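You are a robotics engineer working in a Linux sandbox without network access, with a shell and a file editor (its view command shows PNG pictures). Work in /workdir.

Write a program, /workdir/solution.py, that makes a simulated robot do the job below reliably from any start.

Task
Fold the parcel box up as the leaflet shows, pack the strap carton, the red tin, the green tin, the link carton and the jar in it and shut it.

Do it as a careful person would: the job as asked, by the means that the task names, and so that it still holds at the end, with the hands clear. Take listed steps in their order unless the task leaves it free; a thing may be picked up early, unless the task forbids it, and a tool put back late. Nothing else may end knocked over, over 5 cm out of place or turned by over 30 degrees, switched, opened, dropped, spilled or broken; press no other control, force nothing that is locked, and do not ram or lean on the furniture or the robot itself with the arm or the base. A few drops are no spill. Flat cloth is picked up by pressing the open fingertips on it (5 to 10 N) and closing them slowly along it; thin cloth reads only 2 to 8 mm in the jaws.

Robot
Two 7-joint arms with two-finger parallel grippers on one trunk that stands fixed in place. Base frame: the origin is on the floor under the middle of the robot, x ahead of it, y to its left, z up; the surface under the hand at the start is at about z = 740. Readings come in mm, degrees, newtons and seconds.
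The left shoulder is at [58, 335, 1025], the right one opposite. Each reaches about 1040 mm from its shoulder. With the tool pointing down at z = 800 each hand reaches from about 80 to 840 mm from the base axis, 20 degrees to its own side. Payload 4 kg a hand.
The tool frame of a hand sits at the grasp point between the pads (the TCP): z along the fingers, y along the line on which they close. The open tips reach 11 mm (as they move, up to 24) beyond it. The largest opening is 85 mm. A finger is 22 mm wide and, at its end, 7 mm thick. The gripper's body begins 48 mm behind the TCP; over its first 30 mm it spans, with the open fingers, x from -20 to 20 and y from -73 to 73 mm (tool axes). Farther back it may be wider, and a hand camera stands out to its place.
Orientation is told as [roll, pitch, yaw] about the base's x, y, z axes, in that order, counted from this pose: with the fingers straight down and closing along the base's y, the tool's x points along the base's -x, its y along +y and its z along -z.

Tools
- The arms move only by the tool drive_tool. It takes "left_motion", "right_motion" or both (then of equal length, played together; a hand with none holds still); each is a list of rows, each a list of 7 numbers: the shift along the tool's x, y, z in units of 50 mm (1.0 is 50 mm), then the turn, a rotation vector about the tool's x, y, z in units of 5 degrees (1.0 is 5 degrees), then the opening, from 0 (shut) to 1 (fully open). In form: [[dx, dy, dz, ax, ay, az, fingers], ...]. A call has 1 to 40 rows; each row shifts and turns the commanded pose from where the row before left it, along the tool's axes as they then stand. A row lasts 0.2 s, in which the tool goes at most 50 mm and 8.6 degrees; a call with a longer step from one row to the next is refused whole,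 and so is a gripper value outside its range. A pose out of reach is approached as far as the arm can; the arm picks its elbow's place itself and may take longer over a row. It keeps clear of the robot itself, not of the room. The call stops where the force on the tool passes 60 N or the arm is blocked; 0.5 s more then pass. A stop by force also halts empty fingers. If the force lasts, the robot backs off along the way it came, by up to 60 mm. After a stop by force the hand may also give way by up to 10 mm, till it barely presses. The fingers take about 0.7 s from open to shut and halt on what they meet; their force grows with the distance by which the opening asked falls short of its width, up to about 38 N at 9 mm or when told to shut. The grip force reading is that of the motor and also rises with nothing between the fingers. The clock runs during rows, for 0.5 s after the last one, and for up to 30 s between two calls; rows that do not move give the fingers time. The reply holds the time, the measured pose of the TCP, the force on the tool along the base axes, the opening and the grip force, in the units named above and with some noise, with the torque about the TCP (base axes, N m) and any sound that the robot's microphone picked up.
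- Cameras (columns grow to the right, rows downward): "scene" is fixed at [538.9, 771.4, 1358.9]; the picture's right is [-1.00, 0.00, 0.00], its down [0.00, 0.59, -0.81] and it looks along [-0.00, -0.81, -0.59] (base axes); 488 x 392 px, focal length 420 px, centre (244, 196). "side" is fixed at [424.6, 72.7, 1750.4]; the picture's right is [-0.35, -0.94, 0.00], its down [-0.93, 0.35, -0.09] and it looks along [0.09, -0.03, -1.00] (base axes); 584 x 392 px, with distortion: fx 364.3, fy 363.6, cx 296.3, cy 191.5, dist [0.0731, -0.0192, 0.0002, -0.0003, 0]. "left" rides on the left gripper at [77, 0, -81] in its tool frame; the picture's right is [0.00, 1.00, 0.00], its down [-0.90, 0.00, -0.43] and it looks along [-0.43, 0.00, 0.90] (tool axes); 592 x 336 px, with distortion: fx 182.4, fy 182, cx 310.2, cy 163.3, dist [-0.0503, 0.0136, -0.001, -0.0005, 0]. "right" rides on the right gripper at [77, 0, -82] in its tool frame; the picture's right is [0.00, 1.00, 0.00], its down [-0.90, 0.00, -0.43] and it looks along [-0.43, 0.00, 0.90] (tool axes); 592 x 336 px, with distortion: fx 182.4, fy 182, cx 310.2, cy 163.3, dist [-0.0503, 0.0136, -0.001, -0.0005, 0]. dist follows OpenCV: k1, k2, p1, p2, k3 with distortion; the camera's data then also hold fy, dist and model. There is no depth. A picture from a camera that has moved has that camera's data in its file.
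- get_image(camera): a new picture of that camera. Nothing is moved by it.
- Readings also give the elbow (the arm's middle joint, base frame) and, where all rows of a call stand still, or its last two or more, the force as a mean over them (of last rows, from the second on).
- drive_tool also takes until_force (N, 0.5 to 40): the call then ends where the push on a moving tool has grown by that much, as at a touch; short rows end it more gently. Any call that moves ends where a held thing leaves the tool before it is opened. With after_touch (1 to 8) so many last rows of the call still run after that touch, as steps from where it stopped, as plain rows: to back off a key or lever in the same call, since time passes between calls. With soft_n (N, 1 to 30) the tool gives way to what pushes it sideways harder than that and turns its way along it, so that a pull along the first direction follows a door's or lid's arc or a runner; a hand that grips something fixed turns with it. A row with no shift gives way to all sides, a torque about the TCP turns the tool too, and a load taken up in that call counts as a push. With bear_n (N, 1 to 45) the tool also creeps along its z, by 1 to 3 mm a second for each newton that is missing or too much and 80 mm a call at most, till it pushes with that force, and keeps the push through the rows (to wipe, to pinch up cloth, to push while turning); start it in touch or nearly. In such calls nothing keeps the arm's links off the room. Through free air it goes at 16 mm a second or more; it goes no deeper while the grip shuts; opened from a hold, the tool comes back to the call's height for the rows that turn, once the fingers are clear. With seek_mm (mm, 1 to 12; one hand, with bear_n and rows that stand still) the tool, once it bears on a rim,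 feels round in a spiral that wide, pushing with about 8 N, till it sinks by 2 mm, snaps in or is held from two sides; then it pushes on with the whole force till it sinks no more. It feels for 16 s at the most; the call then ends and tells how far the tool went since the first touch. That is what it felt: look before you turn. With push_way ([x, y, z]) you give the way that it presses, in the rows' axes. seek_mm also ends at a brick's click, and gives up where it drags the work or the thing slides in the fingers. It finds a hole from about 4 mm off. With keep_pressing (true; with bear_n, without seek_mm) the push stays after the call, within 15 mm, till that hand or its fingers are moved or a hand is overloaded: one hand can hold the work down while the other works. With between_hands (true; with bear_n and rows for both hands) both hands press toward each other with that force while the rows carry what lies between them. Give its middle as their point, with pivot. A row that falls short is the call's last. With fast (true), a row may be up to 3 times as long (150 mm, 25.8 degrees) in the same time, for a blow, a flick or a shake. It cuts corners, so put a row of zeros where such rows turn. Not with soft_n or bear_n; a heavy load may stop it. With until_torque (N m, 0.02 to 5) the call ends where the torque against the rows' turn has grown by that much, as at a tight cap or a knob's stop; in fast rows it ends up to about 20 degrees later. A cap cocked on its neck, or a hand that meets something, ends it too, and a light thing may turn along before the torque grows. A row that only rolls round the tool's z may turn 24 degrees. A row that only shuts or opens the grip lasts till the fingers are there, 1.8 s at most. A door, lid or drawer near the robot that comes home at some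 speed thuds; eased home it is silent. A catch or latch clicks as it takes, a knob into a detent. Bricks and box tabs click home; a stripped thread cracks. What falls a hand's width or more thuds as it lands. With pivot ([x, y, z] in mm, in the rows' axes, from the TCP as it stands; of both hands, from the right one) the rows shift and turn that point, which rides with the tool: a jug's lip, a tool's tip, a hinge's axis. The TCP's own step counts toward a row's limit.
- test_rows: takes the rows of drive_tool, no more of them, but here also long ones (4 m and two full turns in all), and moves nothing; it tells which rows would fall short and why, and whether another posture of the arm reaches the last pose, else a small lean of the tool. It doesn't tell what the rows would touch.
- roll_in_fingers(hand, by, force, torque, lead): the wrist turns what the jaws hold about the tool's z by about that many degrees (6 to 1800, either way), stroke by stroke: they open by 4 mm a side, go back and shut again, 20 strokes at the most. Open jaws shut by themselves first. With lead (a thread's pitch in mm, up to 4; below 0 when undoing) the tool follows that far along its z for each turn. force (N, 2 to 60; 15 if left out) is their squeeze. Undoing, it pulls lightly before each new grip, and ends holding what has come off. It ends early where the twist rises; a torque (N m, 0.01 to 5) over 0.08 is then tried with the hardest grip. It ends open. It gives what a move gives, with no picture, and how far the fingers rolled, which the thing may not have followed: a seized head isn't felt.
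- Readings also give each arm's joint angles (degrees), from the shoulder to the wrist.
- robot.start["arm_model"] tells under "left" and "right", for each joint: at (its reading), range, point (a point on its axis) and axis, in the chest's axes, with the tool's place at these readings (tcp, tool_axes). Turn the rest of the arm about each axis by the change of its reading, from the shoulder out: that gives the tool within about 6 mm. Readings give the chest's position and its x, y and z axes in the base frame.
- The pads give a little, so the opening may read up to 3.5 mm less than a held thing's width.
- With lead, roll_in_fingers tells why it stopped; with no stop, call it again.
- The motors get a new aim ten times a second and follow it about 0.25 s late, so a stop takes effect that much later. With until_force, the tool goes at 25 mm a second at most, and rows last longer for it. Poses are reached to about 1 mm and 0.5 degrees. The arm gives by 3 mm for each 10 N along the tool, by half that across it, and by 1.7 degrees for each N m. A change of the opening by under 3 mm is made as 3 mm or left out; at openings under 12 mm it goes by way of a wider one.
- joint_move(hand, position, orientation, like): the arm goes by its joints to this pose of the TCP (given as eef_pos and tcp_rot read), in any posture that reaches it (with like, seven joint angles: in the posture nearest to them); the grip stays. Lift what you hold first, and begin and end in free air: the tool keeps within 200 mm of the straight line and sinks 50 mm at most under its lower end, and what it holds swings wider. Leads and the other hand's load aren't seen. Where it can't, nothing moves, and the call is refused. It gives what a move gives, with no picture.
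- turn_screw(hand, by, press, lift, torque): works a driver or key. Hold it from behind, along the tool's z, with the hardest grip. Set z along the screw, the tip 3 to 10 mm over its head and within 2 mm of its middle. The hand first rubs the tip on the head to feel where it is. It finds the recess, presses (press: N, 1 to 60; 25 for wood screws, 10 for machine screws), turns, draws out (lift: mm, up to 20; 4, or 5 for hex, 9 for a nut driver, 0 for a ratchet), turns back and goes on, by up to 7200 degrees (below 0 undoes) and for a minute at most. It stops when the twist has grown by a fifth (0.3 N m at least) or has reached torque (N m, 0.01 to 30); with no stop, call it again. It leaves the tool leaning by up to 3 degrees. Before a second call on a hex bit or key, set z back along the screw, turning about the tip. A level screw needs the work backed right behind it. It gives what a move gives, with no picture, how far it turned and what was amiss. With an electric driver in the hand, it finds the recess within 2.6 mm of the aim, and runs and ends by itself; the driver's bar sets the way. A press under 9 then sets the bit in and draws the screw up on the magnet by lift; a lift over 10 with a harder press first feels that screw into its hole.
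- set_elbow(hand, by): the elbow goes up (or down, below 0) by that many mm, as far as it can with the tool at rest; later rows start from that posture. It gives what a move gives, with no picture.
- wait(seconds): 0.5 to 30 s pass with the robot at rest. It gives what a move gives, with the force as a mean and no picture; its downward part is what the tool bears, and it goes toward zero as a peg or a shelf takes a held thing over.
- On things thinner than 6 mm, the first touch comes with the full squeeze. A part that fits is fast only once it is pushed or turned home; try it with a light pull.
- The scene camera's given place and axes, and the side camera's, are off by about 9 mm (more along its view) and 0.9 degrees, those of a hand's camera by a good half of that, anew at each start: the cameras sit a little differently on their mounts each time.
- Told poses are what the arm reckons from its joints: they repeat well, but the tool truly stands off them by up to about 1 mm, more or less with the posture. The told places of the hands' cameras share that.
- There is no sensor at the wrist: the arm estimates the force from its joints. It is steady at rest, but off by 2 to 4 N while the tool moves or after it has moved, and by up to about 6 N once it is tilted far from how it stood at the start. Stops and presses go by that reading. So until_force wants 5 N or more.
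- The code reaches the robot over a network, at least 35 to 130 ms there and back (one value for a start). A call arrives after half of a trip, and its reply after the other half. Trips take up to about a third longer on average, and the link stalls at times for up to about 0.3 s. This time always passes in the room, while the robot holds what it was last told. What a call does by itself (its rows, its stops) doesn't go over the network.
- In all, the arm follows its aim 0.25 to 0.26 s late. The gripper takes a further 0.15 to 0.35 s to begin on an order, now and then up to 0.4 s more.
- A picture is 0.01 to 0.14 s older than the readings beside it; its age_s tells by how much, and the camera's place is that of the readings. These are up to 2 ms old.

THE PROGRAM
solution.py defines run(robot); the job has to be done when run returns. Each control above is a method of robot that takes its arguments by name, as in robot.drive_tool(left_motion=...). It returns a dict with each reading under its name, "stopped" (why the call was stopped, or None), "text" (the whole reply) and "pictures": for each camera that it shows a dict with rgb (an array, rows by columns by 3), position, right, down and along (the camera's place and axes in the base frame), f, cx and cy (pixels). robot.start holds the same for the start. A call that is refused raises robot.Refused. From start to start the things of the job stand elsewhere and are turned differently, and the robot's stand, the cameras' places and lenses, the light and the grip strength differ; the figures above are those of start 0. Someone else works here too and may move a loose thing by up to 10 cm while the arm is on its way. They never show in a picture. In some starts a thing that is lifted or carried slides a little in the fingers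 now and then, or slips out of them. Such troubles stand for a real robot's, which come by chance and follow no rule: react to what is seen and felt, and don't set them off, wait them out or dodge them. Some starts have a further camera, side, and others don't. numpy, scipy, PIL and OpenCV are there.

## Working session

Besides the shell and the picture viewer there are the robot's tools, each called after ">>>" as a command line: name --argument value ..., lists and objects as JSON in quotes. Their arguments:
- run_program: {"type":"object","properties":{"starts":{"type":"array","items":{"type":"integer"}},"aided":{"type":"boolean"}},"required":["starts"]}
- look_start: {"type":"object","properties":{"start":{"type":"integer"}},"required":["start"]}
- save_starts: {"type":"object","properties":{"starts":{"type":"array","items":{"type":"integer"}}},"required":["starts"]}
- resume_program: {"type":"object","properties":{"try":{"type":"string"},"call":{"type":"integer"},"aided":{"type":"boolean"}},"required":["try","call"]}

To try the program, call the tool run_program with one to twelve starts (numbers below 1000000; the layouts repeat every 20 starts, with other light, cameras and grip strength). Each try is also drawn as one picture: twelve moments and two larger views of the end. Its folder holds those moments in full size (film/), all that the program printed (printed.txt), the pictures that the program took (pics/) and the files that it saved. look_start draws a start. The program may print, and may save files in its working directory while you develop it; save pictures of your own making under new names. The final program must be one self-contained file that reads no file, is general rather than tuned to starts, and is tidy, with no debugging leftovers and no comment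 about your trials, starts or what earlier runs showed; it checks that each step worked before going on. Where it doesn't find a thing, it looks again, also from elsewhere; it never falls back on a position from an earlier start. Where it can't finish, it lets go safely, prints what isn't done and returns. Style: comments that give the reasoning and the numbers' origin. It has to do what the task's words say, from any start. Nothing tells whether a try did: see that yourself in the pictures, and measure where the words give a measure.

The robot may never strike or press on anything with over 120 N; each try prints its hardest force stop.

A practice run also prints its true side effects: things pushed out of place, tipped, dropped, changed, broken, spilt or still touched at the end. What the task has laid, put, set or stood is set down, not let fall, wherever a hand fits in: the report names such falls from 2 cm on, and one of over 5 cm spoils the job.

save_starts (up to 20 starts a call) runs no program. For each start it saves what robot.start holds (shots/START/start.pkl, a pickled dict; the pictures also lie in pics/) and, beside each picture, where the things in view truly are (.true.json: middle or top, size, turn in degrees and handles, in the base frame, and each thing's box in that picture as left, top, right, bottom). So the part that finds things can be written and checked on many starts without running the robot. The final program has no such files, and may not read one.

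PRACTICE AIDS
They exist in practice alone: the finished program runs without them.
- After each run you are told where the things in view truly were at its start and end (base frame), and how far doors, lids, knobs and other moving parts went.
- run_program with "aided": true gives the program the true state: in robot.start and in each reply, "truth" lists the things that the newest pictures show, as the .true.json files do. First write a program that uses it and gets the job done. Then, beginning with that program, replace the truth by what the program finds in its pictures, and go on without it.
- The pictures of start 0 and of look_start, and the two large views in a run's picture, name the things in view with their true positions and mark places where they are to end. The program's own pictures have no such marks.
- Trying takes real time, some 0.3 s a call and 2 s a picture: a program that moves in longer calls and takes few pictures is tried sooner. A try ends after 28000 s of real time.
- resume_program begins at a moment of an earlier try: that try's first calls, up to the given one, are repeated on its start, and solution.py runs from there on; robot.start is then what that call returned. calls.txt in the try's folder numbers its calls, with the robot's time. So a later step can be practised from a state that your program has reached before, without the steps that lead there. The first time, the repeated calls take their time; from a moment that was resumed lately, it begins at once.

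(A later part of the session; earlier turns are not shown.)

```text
truly, at the start (base frame, mm): parcel box middle [530.0, -82.0, 741.0], turned -82.0 degrees; strap carton middle [523.0, 156.0, 749.0], turned -24.0 degrees; parcel box inside top [532.0, -81.0, 743.0], turned -82.0 degrees; red tin middle [448.0, 247.0, 752.0], turned 150.0 degrees; green tin middle [567.0, -266.0, 752.0], turned 78.0 degrees; link carton middle [550.0, -365.0, 749.0], turned 2.0 degrees; jar middle [739.0, -259.0, 754.0], turned -162.0 degrees; parcel box left front ear middle [421.0, 33.0, 741.0], turned to -0.0 degrees (shut 90.0, open 0.0); parcel box left side middle [513.0, 45.0, 741.0], turned to 0.0 degrees (shut 90.0, open 0.0); parcel box right front ear middle [455.0, -221.0, 741.0], turned to -0.0 degrees (shut 90.0, open 0.0); parcel box left back ear middle [602.0, 57.0, 741.0], turned to 0.0 degrees (shut 90.0, open 0.0); parcel box right side middle [547.0, -209.0, 741.0], turned to 0.0 degrees (shut 90.0, open 0.0); parcel box front wall middle [440.0, -94.0, 741.0], turned to -0.0 degrees (shut 90.0, open 0.0); parcel box wall top middle [415.0, -97.0, 741.0], turned to -0.0 degrees (shut 90.0, open 0.0); parcel box inner wall middle [391.0, -101.0, 741.0], turned to 0.0 degrees (shut 90.0, open 0.0); parcel box back wall middle [620.0, -69.0, 741.0], turned to -0.0 degrees (shut 90.0, open 0.0)
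truly, at the end (base frame, mm): parcel box middle [413.0, -56.0, 741.0], turned -89.0 degrees; strap carton middle [388.0, -17.0, 752.0], turned -88.0 degrees; parcel box inside top [415.0, -56.0, 743.0], turned -89.0 degrees; red tin middle [437.0, -5.0, 755.0], turned 166.0 degrees; green tin middle [439.0, -106.0, 755.0], turned 80.0 degrees; link carton middle [385.0, -108.0, 752.0], turned 2.0 degrees; jar middle [446.0, -57.0, 757.0], turned -71.0 degrees; buckle strap middle [383.0, 413.0, 759.0], turned -90.0 degrees; tail strap middle [427.0, 411.0, 759.0], turned -90.0 degrees; strap rest middle [405.0, 410.0, 748.0], turned -90.0 degrees; sanding block middle [410.0, 540.0, 751.0], turned -10.0 degrees; dish middle [530.0, 375.0, 747.0], turned -90.0 degrees; deep steel case middle [522.0, 600.0, 768.0], turned -90.0 degrees; parcel box right side middle [416.0, -162.0, 763.0], turned to 89.9 degrees (shut 90.0, open 0.0); parcel box right lid wing middle [421.0, -157.0, 765.0], turned to 92.8 degrees (shut 90.0, open 0.0); parcel box right front ear middle [349.0, -137.0, 763.0], turned to 89.5 degrees (shut 90.0, open 0.0)
truly, parts that move: parcel box left front ear turns from 90 (shut) to 0 (open) degrees: -0 at the start, -28 to 142 on the way, 89.5 at the end; parcel box left side turns from 90 (shut) to 0 (open) degrees: 0 at the start, 0 to 146.6 on the way, 89.7 at the end; parcel box right front ear turns from 90 (shut) to 0 (open) degrees: -0 at the start, -28 to 141.8 on the way, 89.5 at the end; parcel box left back ear turns from 90 (shut) to 0 (open) degrees: 0 at the start, -27.9 to 144.1 on the way, 89.3 at the end; parcel box right side turns from 90 (shut) to 0 (open) degrees: 0 at the start, 0 to 146.6 on the way, 89.9 at the end;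 parcel box front wall turns from 90 (shut) to 0 (open) degrees: -0 at the start, -0.1 to 91 on the way, 89.3 at the end; parcel box wall top turns from 90 (shut) to 0 (open) degrees: -0 at the start, -0 to 98.8 on the way, 89.7 at the end; parcel box inner wall turns from 90 (shut) to 0 (open) degrees: 0 at the start, 0 to 108.9 on the way, 89.4 at the end

start 90: the program ran to its end; ended at 1354 s after 573 calls; force stops 0; side effects: none; picture: runs/140_start90/film.png
truly, at the start (base frame, mm): parcel box middle [355.0, 38.0, 741.0], turned -120.0 degrees; strap carton middle [539.0, 252.0, 749.0], turned -106.0 degrees; parcel box inside top [356.0, 37.0, 743.0], turned -120.0 degrees; red tin middle [262.0, 233.0, 752.0], turned 27.0 degrees; green tin middle [445.0, -305.0, 752.0], turned 179.0 degrees; link carton middle [365.0, -318.0, 749.0], turned 174.0 degrees; jar middle [378.0, -204.0, 754.0], turned -26.0 degrees; parcel box left back ear middle [496.0, 104.0, 741.0], turned to 0.0 degrees (shut 90.0, open 0.0); parcel box left side middle [419.0, 149.0, 741.0], turned to 0.0 degrees (shut 90.0, open 0.0); parcel box left lid wing middle [569.0, 51.0, 741.0], turned to 0.0 degrees (shut 90.0, open 0.0); parcel box left front ear middle [338.0, 195.0, 741.0], turned to -0.0 degrees (shut 90.0, open 0.0); parcel box right lid wing middle [451.0, -154.0, 741.0], turned to 0.0 degrees (shut 90.0, open 0.0); parcel box back wall middle [433.0, -7.0, 741.0], turned to -0.0 degrees (shut 90.0, open 0.0); parcel box lid middle [507.0, -50.0, 741.0], turned to -0.0 degrees (shut 90.0, open 0.0); parcel box right back ear middle [369.0, -118.0, 741.0], turned to 0.0 degrees (shut 90.0, open 0.0); parcel box front wall middle [276.0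, 84.0, 741.0], turned to -0.0 degrees (shut 90.0, open 0.0)
truly, at the end (base frame, mm): parcel box middle [413.0, -11.0, 741.0], turned -90.0 degrees; strap carton middle [389.0, 27.0, 752.0], turned 90.0 degrees; parcel box inside top [415.0, -11.0, 743.0], turned -90.0 degrees; red tin middle [438.0, 39.0, 755.0], turned 57.0 degrees; green tin middle [440.0, -61.0, 755.0], turned 179.0 degrees; link carton middle [388.0, -62.0, 752.0], turned 180.0 degrees; jar middle [446.0, -11.0, 757.0], turned 49.0 degrees; tail strap middle [327.0, 511.0, 759.0], turned -90.0 degrees; dish middle [430.0, 475.0, 747.0], turned -90.0 degrees; buckle strap middle [283.0, 513.0, 759.0], turned -90.0 degrees; strap rest middle [305.0, 510.0, 748.0], turned -90.0 degrees; sanding block middle [310.0, 640.0, 751.0], turned -10.0 degrees; watch leaflet middle [604.0, 680.0, 873.0], turned -90.0 degrees; parcel box right side middle [413.0, -118.0, 763.0], turned to 90.0 degrees (shut 90.0, open 0.0); parcel box right lid wing middle [418.0, -113.0, 765.0], turned to 91.5 degrees (shut 90.0, open 0.0); parcel box left side middle [414.0, 95.0, 763.0], turned to 89.7 degrees (shut 90.0, open 0.0)
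truly, parts that move: parcel box left back ear turns from 90 (shut) to 0 (open) degrees: 0 at the start, -46.9 to 144.9 on the way, 89.3 at the end; parcel box left side turns from 90 (shut) to 0 (open) degrees: 0 at the start, 0 to 151.3 on the way, 89.7 at the end; parcel box left lid wing turns from 90 (shut) to 0 (open) degrees: 0 at the start, 0 to 158.2 on the way, 92.1 at the end; parcel box left front ear turns from 90 (shut) to 0 (open) degrees: -0 at the start, -47 to 142 on the way, 89.5 at the end; parcel box right lid wing turns from 90 (shut) to 0 (open) degrees: 0 at the start, 0 to 157.1 on the way, 91.5 at the end; parcel box back wall turns from 90 (shut) to 0 (open) degrees: -0 at the start, -0.3 to 90.6 on the way, 50.3 at the end; parcel box lid turns from 90 (shut) to 0 (open) degrees: -0 at the start, -0.1 to 95.7 on the way, 95.6 at the end; parcel box right back ear turns from 90 (shut) to 0 (open) degrees: 0 at the start, -40.6 to 144 on the way, 89.4 at the end
packing the link carton: the fingers missed it

start 91: the program ran to its end; ended at 1407 s after 597 calls; force stops 0; side effects: none; picture: runs/140_start91/film.png
truly, at the start (base frame, mm): parcel box middle [403.0, -50.0, 741.0], turned -83.0 degrees; strap carton middle [607.0, 264.0, 749.0], turned -27.0 degrees; parcel box inside top [405.0, -50.0, 743.0], turned -83.0 degrees; red tin middle [355.0, 199.0, 752.0], turned -120.0 degrees; green tin middle [524.0, -319.0, 752.0], turned 33.0 degrees; link carton middle [449.0, -342.0, 749.0], turned 2.0 degrees; jar middle [585.0, -223.0, 754.0], turned 131.0 degrees; parcel box right back ear middle [509.0, -165.0, 741.0], turned to 0.0 degrees (shut 90.0, open 0.0); parcel box right side middle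 [419.0, -177.0, 741.0], turned to 0.0 degrees (shut 90.0, open 0.0); parcel box left back ear middle [477.0, 88.0, 741.0], turned to 0.0 degrees (shut 90.0, open 0.0); parcel box left side middle [387.0, 77.0, 741.0], turned to 0.0 degrees (shut 90.0, open 0.0); parcel box right lid wing middle [596.0, -144.0, 741.0], turned to 0.0 degrees (shut 90.0, open 0.0); parcel box right front ear middle [327.0, -188.0, 741.0], turned to 0.0 degrees (shut 90.0, open 0.0); parcel box left lid wing middle [566.0, 90.0, 741.0], turned to 0.0 degrees (shut 90.0, open 0.0); parcel box left front ear middle [295.0, 66.0, 741.0], turned to 0.0 degrees (shut 90.0, open 0.0); parcel box back wall middle [493.0, -38.0, 741.0], turned to -0.0 degrees (shut 90.0, open 0.0)
truly, at the end (base frame, mm): parcel box middle [423.0, 15.0, 741.0], turned -87.0 degrees; parcel box inside top [425.0, 15.0, 743.0], turned -87.0 degrees; red tin middle [446.0, 68.0, 755.0], turned -75.0 degrees; green tin middle [451.0, -33.0, 755.0], turned 36.0 degrees; link carton middle [395.0, -38.0, 752.0], turned 4.0 degrees; jar middle [457.0, 18.0, 757.0], turned -53.0 degrees; tail strap middle [377.0, 461.0, 759.0], turned -90.0 degrees; buckle strap middle [333.0, 463.0, 759.0], turned -90.0 degrees; strap rest middle [355.0, 460.0, 748.0], turned -90.0 degrees; dish middle [480.0, 425.0, 747.0], turned -90.0 degrees; sanding block middle [360.0, 590.0, 751.0], turned -10.0 degrees; deep steel case middle [472.0, 650.0, 768.0], turned -90.0 degrees; watch leaflet middle [653.0, 630.0, 873.0], turned -90.0 degrees; parcel box left side middle [417.0, 122.0, 763.0], turned to 89.6 degrees (shut 90.0, open 0.0); parcel box left lid wing middle [423.0, 116.0, 766.0], turned to 93.6 degrees (shut 90.0, open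 0.0); parcel box left front ear middle [353.0, 91.0, 763.0], turned to 89.5 degrees (shut 90.0, open 0.0)
truly, parts that move: parcel box right back ear turns from 90 (shut) to 0 (open) degrees: 0 at the start, -31.4 to 142 on the way, 89.3 at the end; parcel box right side turns from 90 (shut) to 0 (open) degrees: 0 at the start, 0 to 147.4 on the way, 89.7 at the end; parcel box left back ear turns from 90 (shut) to 0 (open) degrees: 0 at the start, -35.4 to 143.8 on the way, 89.3 at the end; parcel box left side turns from 90 (shut) to 0 (open) degrees: 0 at the start, 0 to 148.4 on the way, 89.6 at the end; parcel box right lid wing turns from 90 (shut) to 0 (open) degrees: 0 at the start, 0 to 161 on the way, 94 at the end; parcel box right front ear turns from 90 (shut) to 0 (open) degrees: 0 at the start, -31.5 to 142.4 on the way, 89.5 at the end; parcel box left lid wing turns from 90 (shut) to 0 (open) degrees: 0 at the start, 0 to 160.5 on the way, 93.6 at the end; parcel box left front ear turns from 90 (shut) to 0 (open) degrees: 0 at the start, -35.4 to 143.8 on the way, 89.5 at the end
packing the jar: stopped in row 9 (right hand): the held thing left the tool; the commanded pose is now the measured one
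```

```bash
cd /workdir/w; ls; ls /workdir/runs/140_start88/ /workdir/runs/140_start88/pics; cat /workdir/runs/140_start88/printed.txt | tail -30; ./lq 140
```

```text
__pycache__
a.png
all_scene0.png
all_scene1.png
all_side0.png
all_side1.png
b.png
build.py
c.png
ck_ajar.pkl
ck_backup.pkl
ck_down.pkl
ck_dragged.pkl
ck_ears.pkl
ck_flap.pkl
ck_front.pkl
ck_front2.pkl
ck_over.pkl
ck_pinched.pkl
ck_rolled.pkl
ck_sides.pkl
ck_tucked.pkl
ck_up.pkl
ck_upright.pkl
ck_wings.pkl
cov.pkl
cov.py
cs.py
dev.py
dv.py
e1.py
ed.py
ex.py
ex2.py
gd.py
grip.png
jarset.pkl
jarset.py
jj.py
js.py
jt.pkl
jt.py
jt2.py
jt3.pkl
jt3.py
jv.py
lg
lifts.py
lp
lq
lt
mk
mont.py
ortho.npy
ortho.py
outl.py
ov.py
p
p_085
p_110
p_116
p_130
q18.pkl
rb.py
rd.py
rd2.py
rd3.py
rect.py
sc.py
show.py
sol.py
t.py
t2.py
t3.py
t4.py
t5.py
t6.py
t7.py
t8.py
tb.py
tc.py
truth17.pkl
up.py
x50.py
/workdir/runs/140_start88/:
J.pkl
film
film.png
pics
pics.pkl
printed.txt
solution.py

/workdir/runs/140_start88/pics:
000_left.json
000_left.png
000_right.json
000_right.png
000_scene.json
000_scene.png
000_side.json
000_side.png
         ~^^
  File "solution.py", line 7, in <lambda>
    guard(j,lambda:(j.survey(),j.fold(),j.pack()))
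                    ~~~~~~~~^^
  File "/workdir/w/sol.py", line 892, in survey
    views = [View(picture, TABLE) for picture in self.rig.last["pictures"].values()]
             ~~~~^^^^^^^^^^^^^^^^
  File "/workdir/w/sol.py", line 215, in __init__
    bluest = np.percentile(warmth[lit], 2)
    return _quantile_unchecked(
        a, q, axis, out, overwrite_input, method, keepdims, weights)
    return _ureduce(a,
                    func=_quantile_ureduce_func,
    ...<5 lines>...
                    overwrite_input=overwrite_input,
                    method=method)
    r = func(a, **kwargs)
    result = _quantile(arr,
                       quantiles=q,
    ...<2 lines>...
                       out=out,
                       weights=wgt)
    slices_having_nans = np.isnan(arr[-1, ...])
                                  ~~~^^^^^^^^^
IndexError: index -1 is out of bounds for axis 0 with size 0
== /workdir/runs/140_start80
END 1278.0
== /workdir/runs/140_start81
END 1310.6
== /workdir/runs/140_start82
END 1312.1
== /workdir/runs/140_start83
END 1346.8
== /workdir/runs/140_start84
END 1309.3
== /workdir/runs/140_start85
END 1307.4
== /workdir/runs/140_start86
END 1329.1
== /workdir/runs/140_start87
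END 1359.0
== /workdir/runs/140_start88
== /workdir/runs/140_start89
END 1276.7
== /workdir/runs/140_start90
STEP 17 call 433 t=1037 packing the link carton []
 HITCH the fingers missed it ['line 1763, in stow', 'line 1637, in pick']
  pic59 n444 share 1.00 box [410.7 -10. ] 271.0 err [-1.   1.3] -0.0 BE+=80(86)
 RETRY 1
  pic73 n484 share 0.69 box [411.9  -9.9] 271.3 err [-0.9  0.2] -0.3 BE+=81(86)
END 1354.5
== /workdir/runs/140_start91
STEP 18 call 476 t=1115 packing the jar []
   TXT 484 stopped in row 9 (right hand): the held thing left the tool; the commanded pose is now the measured one
 HITCH stopped in row 9 (right hand): the held thing left the tool; the commanded pose is now the measured one ['line 1764, in stow', 'line 1741, in bring', 'line 1715, in carry']
  pic65 n490 share 1.00 box [422.7  11.9] 272.1 err [-0.1 -0.7] -0.1
 RETRY 1
END 1406.6Traceback (most recent call last):
  File "<stdin>", line 3, in <module>
FileNotFoundError: [Errno 2] No such file or directory: '/workdir/runs/140_start88/log.txt'
```

```bash
cd /workdir/w; wc -l p/*.py; cat p/a_model.py p/b_vision.py
```

```text
   150 p/a_model.py
   230 p/b_vision.py
   171 p/c_rig.py
   196 p/c_things.py
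   218 p/d_job.py
   469 p/e_fold.py
   449 p/f_pack.py
  1883 total
"""Fold the parcel box, pack the five things and shut the lid.

One hand holds the light card down while the other bends a panel with its shut fingertips.
The hand cameras are calibrated on the flat blank; after that a model of the card, fitted to
its outline against the table, tells where the box is and how far each crease stands.
Units: mm, degrees, newtons.
"""
import re
from functools import partial
from itertools import product

import cv2
import numpy as np
from scipy.ndimage import binary_fill_holes, map_coordinates
from scipy.spatial.transform import Rotation

X, Y, Z = np.eye(3)
HANDS = ("left", "right")
OTHER = {"left": "right", "right": "left"}
SIGN = {"left": 1, "right": -1}          # the sign of y on a hand's own side


class Hitch(Exception):
    """A step did not go as it should."""


def sind(a):
    return np.sin(np.radians(a))


def cosd(a):
    return np.cos(np.radians(a))


def wrap(a):
    return (a + 180.0) % 360.0 - 180.0


def heading(v):
    return float(np.degrees(np.arctan2(v[1], v[0])))


def level(a):
    """The horizontal unit vector of a heading."""
    return np.array([cosd(a), sind(a), 0.0])


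def turned(axis, a):
    return Rotation.from_rotvec(np.radians(a) * np.asarray(axis, float)).as_matrix()


# ---------------------------------------------------------------------------------------------
# The card. Box frame: origin under the middle of the base, x along the long side, y toward the
# lid. The figures are the blank's cutting pattern, as measured in hand camera pictures.
# ---------------------------------------------------------------------------------------------
CARD = 3.0                               # thickness; the creases lie at half of it
WALL = 43.0                              # from crease to edge or crease, for all four walls
SIDE_X, EAR_Y, BASE_Y = 106.5, 65.7, 69.0
WING_X, FLAP_Y, TUCK = 102.0, 240.0, 35.0    # TUCK: the depth of the wings and the flap
LID = FLAP_Y - BASE_Y - WALL
FRONT_EDGE = -159.7


def _pattern():
    """name: (parent, a point of its crease, the way from the crease to its edge, outline)."""
    def whole(half):
        return half + [(-x, y) for x, y in half[::-1]]
    cut = {
        # The base has an angle only while the box is tipped onto its back wall.
        "base": (None, (0, BASE_Y), (0, -1), whole([(SIDE_X, -BASE_Y), (SIDE_X, BASE_Y)])),
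        "front": ("base", (0, -BASE_Y), (0, -1), whole([(108, -112), (108, -BASE_Y)])),
        "top": ("front", (0, -112), (0, -1), whole([(104, -119), (104, -112)])),
        "inner": ("top", (0, -119), (0, -1), whole([(100.7, FRONT_EDGE), (103.7, -119)])),
        "back": ("base", (0, BASE_Y), (0, 1), whole([(SIDE_X, BASE_Y), (SIDE_X, 112)])),
        "lid": ("back", (0, 112), (0, 1), whole([(WING_X, 112), (WING_X, FLAP_Y)])),
        "flap": ("lid", (0, FLAP_Y), (0, 1), whole([(96.5, FLAP_Y), (85.5, 275.3)])),
    }
    for s in (-1, 1):
        for name, parent, crease, way, outline in (
            ("side", "base", (SIDE_X, 0), (1, 0), [(SIDE_X, -66), (149.5, -66), (149.5, 66), (SIDE_X, 66)]),
            ("front ear", ("side", s), (0, -EAR_Y), (0, -1),
             [(110, -66), (147.7, -66), (147.7, -100.5), (138, -120.8), (110, -120.8)]),
            ("back ear", ("side", s), (0, EAR_Y), (0, 1),
             [(110, 66), (147.7, 66), (147.7, 97), (137.5, 116.5), (110, 116.5)]),
            ("wing", "lid", (WING_X, 0), (1, 0),
             [(WING_X, 119), (108, 120.2), (113.8, 123.4), (123.3, 132.8), (130.5, 143.5), (137, 158),
              (137, 221), (WING_X, 235)]),
            ("tab", "inner", (0, 0), (0, -1), [(41, FRONT_EDGE), (76, FRONT_EDGE), (76, -162.7), (41, -162.7)]),
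        ):
            cut[name, s] = (parent, (s * crease[0], crease[1]), (s * way[0], way[1]),
                            [(s * x, y) for x, y in outline])
    return cut


PATTERN = _pattern()


def _rim():
    """Points every 5 mm along all outlines: their panel, place and the edge's direction."""
    panel, place, along = [], [], []
    for i, (_, _, _, outline) in enumerate(PATTERN.values()):
        for a, b in zip(np.array(outline, float), np.roll(outline, -1, 0)):
            length = np.linalg.norm(b - a)
            for t in np.arange(3.5, length - 3, 5.0):
                panel.append(i)
                place.append([*(a + (b - a) * t / length), 0])
                along.append([*(b - a) / length, 0])
    return np.array(panel), np.array(place), np.array(along)


RIM_PANEL, RIM_PLACE, RIM_ALONG = _rim()


class Box:
    """Where the card lies, and the angle of each crease (0 is flat, 90 is square)."""

    def __init__(self, origin, yaw, angles=()):
        self.origin, self.yaw, self.angles = np.array(origin, float), float(yaw), dict(angles)

    def but(self, angles=(), shift=(0, 0), turn=0.0):
        return Box(self.origin + [*shift[:2], 0], self.yaw + turn, {**self.angles, **dict(angles)})

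    def world(self, point):
        return self.origin + np.asarray(point, float) @ turned(Z, self.yaw).T

    def local(self, point):
        return (np.asarray(point, float) - self.origin) @ turned(Z, self.yaw)

    def panels(self):
        """For each panel the turn and shift that take its flat place to its true one."""
        placed = {None: (turned(Z, self.yaw), self.origin)}
        for name, (parent, crease, way, _) in PATTERN.items():
            R, t = placed[parent]
            # The three creases of the rolled front spring back about alike, so one angle serves them.
            if angle := self.angles.get("front" if name in ("top", "inner") else name):
                fold = turned((way[1], -way[0], 0), angle)
                pivot = np.array([*crease, CARD / 2])
                R, t = R @ fold, t + R @ (pivot - fold @ pivot)
            placed[name] = (R, t)
        return [placed[name] for name in PATTERN]

    def solids(self):
        """The corners of each panel, on both of its faces."""
        return [np.array([(x, y, z) for x, y in outline for z in (0, CARD)]) @ R.T + t
                for (R, t), (_, _, _, outline) in zip(self.panels(), PATTERN.values())]

    def carry(self, panel, flat, shift=1):
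        """Points of the flat blank, each on its panel, in the base frame (directions: shift=0)."""
        R, t = (np.array(part) for part in zip(*self.panels()))
        return np.einsum("nij,nj->ni", R[panel], flat) + shift * t[panel]


# ---------------------------------------------------------------------------------------------
# Pictures. Everything is compared on the table's plane: a picture is laid onto it, and a model
# is cast onto it from the camera's place like a shadow.
# ---------------------------------------------------------------------------------------------
class Grid:
    """A square of cells on the table; rows run along x and columns along y."""

    def __init__(self, centre, half, cell):
        self.cell, self.size = cell, int(2 * half / cell) + 1
        self.corner = np.array([centre[0] - half, centre[1] - half])
        self.z = centre[2]

    def points(self):
        steps = np.arange(self.size) * self.cell
        x, y = np.meshgrid(self.corner[0] + steps, self.corner[1] + steps, indexing="ij")
        return np.stack([x, y, np.full_like(x, self.z)], -1)

    def place(self, row, column):
        return np.array([*(self.corner + self.cell * np.array([row, column])), self.z])

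    def read(self, layer, points, outside=0.0):
        index = (np.asarray(points)[..., :2] - self.corner) / self.cell
        return map_coordinates(layer, np.moveaxis(index, -1, 0), order=1, cval=outside, output=float)

    def draw(self, shapes):
        """The union of the convex hulls of sets of points."""
        layer = np.zeros((self.size, self.size), np.uint8)
        for shape in shapes:
            corners = np.round((shape[:, 1::-1] - self.corner[::-1]) * 16 / self.cell).astype(np.int32)
            cv2.fillConvexPoly(layer, cv2.convexHull(corners), 1, shift=4)
        return layer


def cast(points, eye, z):
    """Where the rays from the eye through the points meet the plane at height z."""
    rays = points - eye
    return eye + rays * ((z - eye[2]) / np.minimum(rays[..., 2:], -1.0))


def peak(values, low, high):
    """The commonest value between two bounds."""
    counts, edges = np.histogram(values, np.arange(low, high, 0.02))
    return edges[np.argmax(np.convolve(counts, [1, 2, 3, 2, 1], "same"))] + 0.01


class View:
    """A picture and its camera. mount: how a hand's camera truly sits, as a shift and a turn."""

    def __init__(self, picture, table, mount=None, edge=None, gap=0.0):
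        self.told = np.array(picture["position"], float)
        self.told_axes = np.array([picture[k] for k in ("right", "down", "along")], float).T
        self.focal = np.array([picture["f"], picture.get("fy", picture["f"])], float)
        self.centre = np.array([picture["cx"], picture["cy"]], float)
        self.dist = np.array(picture.get("dist", np.zeros(5)), float)
        self.table, self.edge, self.mount = table, edge, np.zeros(6) if mount is None else mount
        # Colours as log ratios: a colour cast then only shifts them, and shade hardly does.
        red, green, blue = np.moveaxis(np.log(cv2.GaussianBlur(
            np.asarray(picture["rgb"], np.float32), (0, 0), 0.6) + 6), -1, 0)
        self.light = (red + green + blue) / 3
        warmth, tint = red - blue, green - (red + blue) / 2
        lit = self.light > np.log(45)
        # The table is the bluest large area, and the card is 0.6 to 1.1 warmer than that.
        bluest = np.percentile(warmth[lit], 2)
        cool = peak(warmth[lit], bluest - 0.05, bluest + 0.2)
        on_table = lit & (np.abs(warmth - cool) < 0.08)
        span = peak(warmth[lit] - cool, 0.52, 1.3) if np.mean(warmth[lit] > cool + 0.52) > 0.03 else 0.68
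        self.warmth = (warmth - cool) / span        # table 0, white and grey about 0.4, card 1
        self.tint = (tint - np.median(tint[on_table])) / span
        self.light -= np.median(self.light[on_table])
        if mount is not None:
            # Each finger, 114 mm from the lens, fills half a wedge at the bottom of a hand's picture.
            down, across = (np.indices(red.shape).T - self.centre[::-1]).T / self.focal[0]
            beyond = np.abs(across) - gap / 2 / 114
            self.warmth[(down > 0.1 + 0.6 * np.maximum(beyond - 0.1, 0)) & ((beyond > -0.04) | (down > 0.6))] = np.nan

    def camera(self, mount=None):
        mount = self.mount if mount is None else mount
        return self.told + self.told_axes @ mount[:3], self.told_axes @ turned(mount[3:], 1.0)

    @property
    def eye(self):
        return self.camera()[0]

    def pixels(self, points):
        eye, axes = self.camera()
        ray = (points - eye) @ axes
        x, y = np.moveaxis(ray[..., :2] / np.maximum(ray[..., 2:], 1e-3), -1, 0)
        k1, k2, p1, p2, k3 = self.dist
        r = np.minimum(x * x + y * y, 5.0)          # the lens formula holds only about the picture
        gain = 1 + r * (k1 + r * (k2 + r * k3))
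        bent = np.stack([x * gain + 2 * p1 * x * y + p2 * (r + 2 * x * x),
                         y * gain + p1 * (r + 2 * y * y) + 2 * p2 * x * y], -1)
        return np.clip(bent * self.focal + self.centre, -1e4, 1e4)

    def colours(self, points):
        """Warmth, tint and light at points of the room; NaN outside the picture."""
        uv = self.pixels(points).astype(np.float32)
        return [cv2.remap(layer.astype(np.float32), uv[..., 0], uv[..., 1], cv2.INTER_LINEAR,
                          borderValue=np.nan) for layer in (self.warmth, self.tint, self.light)]

    def kinds(self, points):
        """Two masks: where card shows, and where bare table does. Dark things are neither."""
        warmth, tint, light = self.colours(points)
        card = (warmth > 0.68) & (warmth < 2.1) & (np.abs(tint) < 0.3) & (light > -1.1)
        if self.edge is not None:                    # the floor has nearly the card's colour
            card &= points[..., 0] > self.edge(points[..., 1])
        bare = (warmth < 0.24) & (np.abs(tint) < 0.14) & (light > -0.8) & (light < 0.6)
        return card, bare

    def evidence(self, grid):
        card, bare = self.kinds(grid.points())
        return card.astype(np.float32) - bare

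    def shadow(self, solids, grid):
        eye = self.eye
        return grid.draw([cast(solid, eye, grid.z) for solid in solids])


def search(views, box, yaws, half):
    """The best place for the box's outline within a square, over a list of turns."""
    area, best = Grid(box.origin, half + 320, 4.0), (-np.inf, box)
    stamp = Grid(box.origin, 320, 4.0)
    seen = [view.evidence(area) for view in views]
    for turn in yaws:
        solids = box.but(turn=turn).solids()
        score = 0
        for view, evidence in zip(views, seen):
            inside = view.shadow(solids, stamp)
            # Card inside the outline counts, and so does bare table in a band around it.
            band = cv2.dilate(inside, np.ones((9, 9), np.uint8))
            score = score + cv2.matchTemplate(evidence, 2.0 * inside.astype(np.float32) - band, cv2.TM_CCORR)
        cell = np.unravel_index(np.argmax(score), score.shape)
        if score[cell] > best[0]:
            best = (score[cell], box.but(shift=np.array(cell) * 4.0 - half, turn=turn))
    return best[1]


def scan(views, box, name, angles):
    """The box with that angle of one crease which explains the pictures best.

    Where they tell nothing, the angle that was expected wins: each degree off it costs half a cell.
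    """
    grid = Grid(box.world((0, 55, 0)), 330, 1.5)
    seen = [view.evidence(grid) for view in views]
    tries = [box.but({name: float(a)}) for a in angles]
    scores = [sum((evidence * view.shadow(solids, grid)).sum() for view, evidence in zip(views, seen))
              for solids in (option.solids() for option in tries)]
    return tries[int(np.argmax(scores - 0.5 * np.abs(angles - box.angles.get(name, 0))))]


def edge_matches(view, box):
    """Pairs the box's outline with the card's edge in a picture.

    Gives the panels and flat places of the outline's points, the outward normals, the rays (in
    the camera's axes) on which the edge was seen, the size of a pixel there, and how many points
    had a clear view but no edge.
    """
    eye, axes = view.camera()
    grid = Grid(box.world((0, 55, 0)), 400, 1.0)
    inside = view.shadow(box.solids(), grid)
    low, high = (cast(box.carry(RIM_PANEL, RIM_PLACE + Z * z), eye, grid.z) for z in (0, CARD))
    along = cast(box.carry(RIM_PANEL, RIM_PLACE + RIM_ALONG), eye, grid.z) - low
    normal = np.cross(along, Z) / np.maximum(np.linalg.norm(along, axis=1, keepdims=True), 1e-6)
    normal *= np.where(grid.read(inside, low + 5 * normal) > grid.read(inside, low - 5 * normal), -1, 1)[:, None]
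    upper = np.sum((high - low) * normal, 1) > 0
    point = np.where(upper[:, None], high, low)
    keep = np.linalg.norm(along, axis=1) > 0.5
    for offset, wanted in ((-8, 1), (-3, 1), (2, 0), (5, 0), (9, 0)):
        keep &= np.abs(grid.read(inside, point + offset * normal) - wanted) < 0.3
    pixel = 1 / np.maximum(np.linalg.norm(view.pixels(point + normal) - view.pixels(point), axis=1), 1e-3)
    index = np.flatnonzero(keep & (pixel < 4))
    if not len(index):
        return None
    offsets = np.linspace(-10, 10, 41)
    across = point[index, None] + offsets[:, None] * normal[index, None]
    card, bare = view.kinds(across)
    warmth = np.nan_to_num(view.colours(across)[0])
    clear = (card | bare).sum(1) > 41 - 8 * pixel[index] - 3
    found = clear & card[:, :4].all(1) & bare[:, -4:].all(1)
    missed = int(np.sum(clear & ((card.sum(1) > 32) | (bare.sum(1) > 32)) & ~found))
    step = np.clip(np.argmax(warmth < 0.5, 1), 1, None)
    before, after = (warmth[np.arange(len(index)), k] for k in (step - 1, step))
    offset = offsets[step - 1] + 0.5 * (before - 0.5) / np.maximum(before - after, 1e-6)
    index, offset = index[found], offset[found]
    rays = (point[index] + offset[:, None] * normal[index] - eye) @ axes
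    flat = RIM_PLACE[index] + Z * CARD * upper[index, None]
    return RIM_PANEL[index], flat, normal[index], rays, pixel[index], missed


def fit(views, box, slack=(), calibrate=False):
    """Fits the box's outline to the card's edges. Gives the box and the share of edge that agrees.

    slack names the creases that may move, each with how far (a standard deviation). With
    calibrate the views' mounts are fitted too, in place.
    """
    slack = dict(slack)
    mounts = list({id(view.mount): view.mount for view in views}.values()) if calibrate else []
    # The mounts are told to about 5 mm and 0.5 degrees.
    spread = np.array([30, 30, 10, *slack.values(), *[5, 5, 5, 0.5, 0.5, 0.5] * len(mounts)], float)
    guess = np.concatenate([np.zeros(3 + len(slack)), *mounts])

    def unpack(v):
        angles = {name: box.angles.get(name, 0) + d for name, d in zip(slack, v[3:])}
        return box.but(angles, v[:2], v[2]), dict(zip(map(id, mounts), v[3 + len(slack):].reshape(-1, 6)))

    def errors(v, pairs):
        model, sits = unpack(v)
        parts = []
        for view, (panel, flat, normal, rays, pixel, _) in pairs:
            eye, axes = view.camera(sits.get(id(view.mount)))
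            gap = cast(eye + rays @ axes.T, eye, view.table) - cast(model.carry(panel, flat), eye, view.table)
            parts.append(np.sum(gap * normal, 1) / pixel)
        return np.concatenate(parts)

    for width in (3.0, 1.5, 0.8, 0.6):              # pixels; errors beyond it count less and less
        pairs = [(view, match) for view in views if (match := edge_matches(view, unpack(guess)[0]))]
        if sum(len(match[0]) for _, match in pairs) < 30:
            return box, 0.0
        for _ in range(2):
            error = errors(guess, pairs)
            slope = np.stack([(errors(guess + 0.01 * d, pairs) - error) / 0.01 for d in np.eye(len(guess))], 1)
            weighted = slope.T / (1 + (error / width) ** 2)
            guess = guess - np.linalg.solve(weighted @ slope + np.diag(spread ** -2),
                                            weighted @ error + guess / spread ** 2)
        for mount in mounts:
            mount[:] = unpack(guess)[1][id(mount)]
    error = errors(guess, pairs)
    return unpack(guess)[0], np.sum(np.abs(error) < 1.5) / (len(error) + sum(match[5] for _, match in pairs))
```

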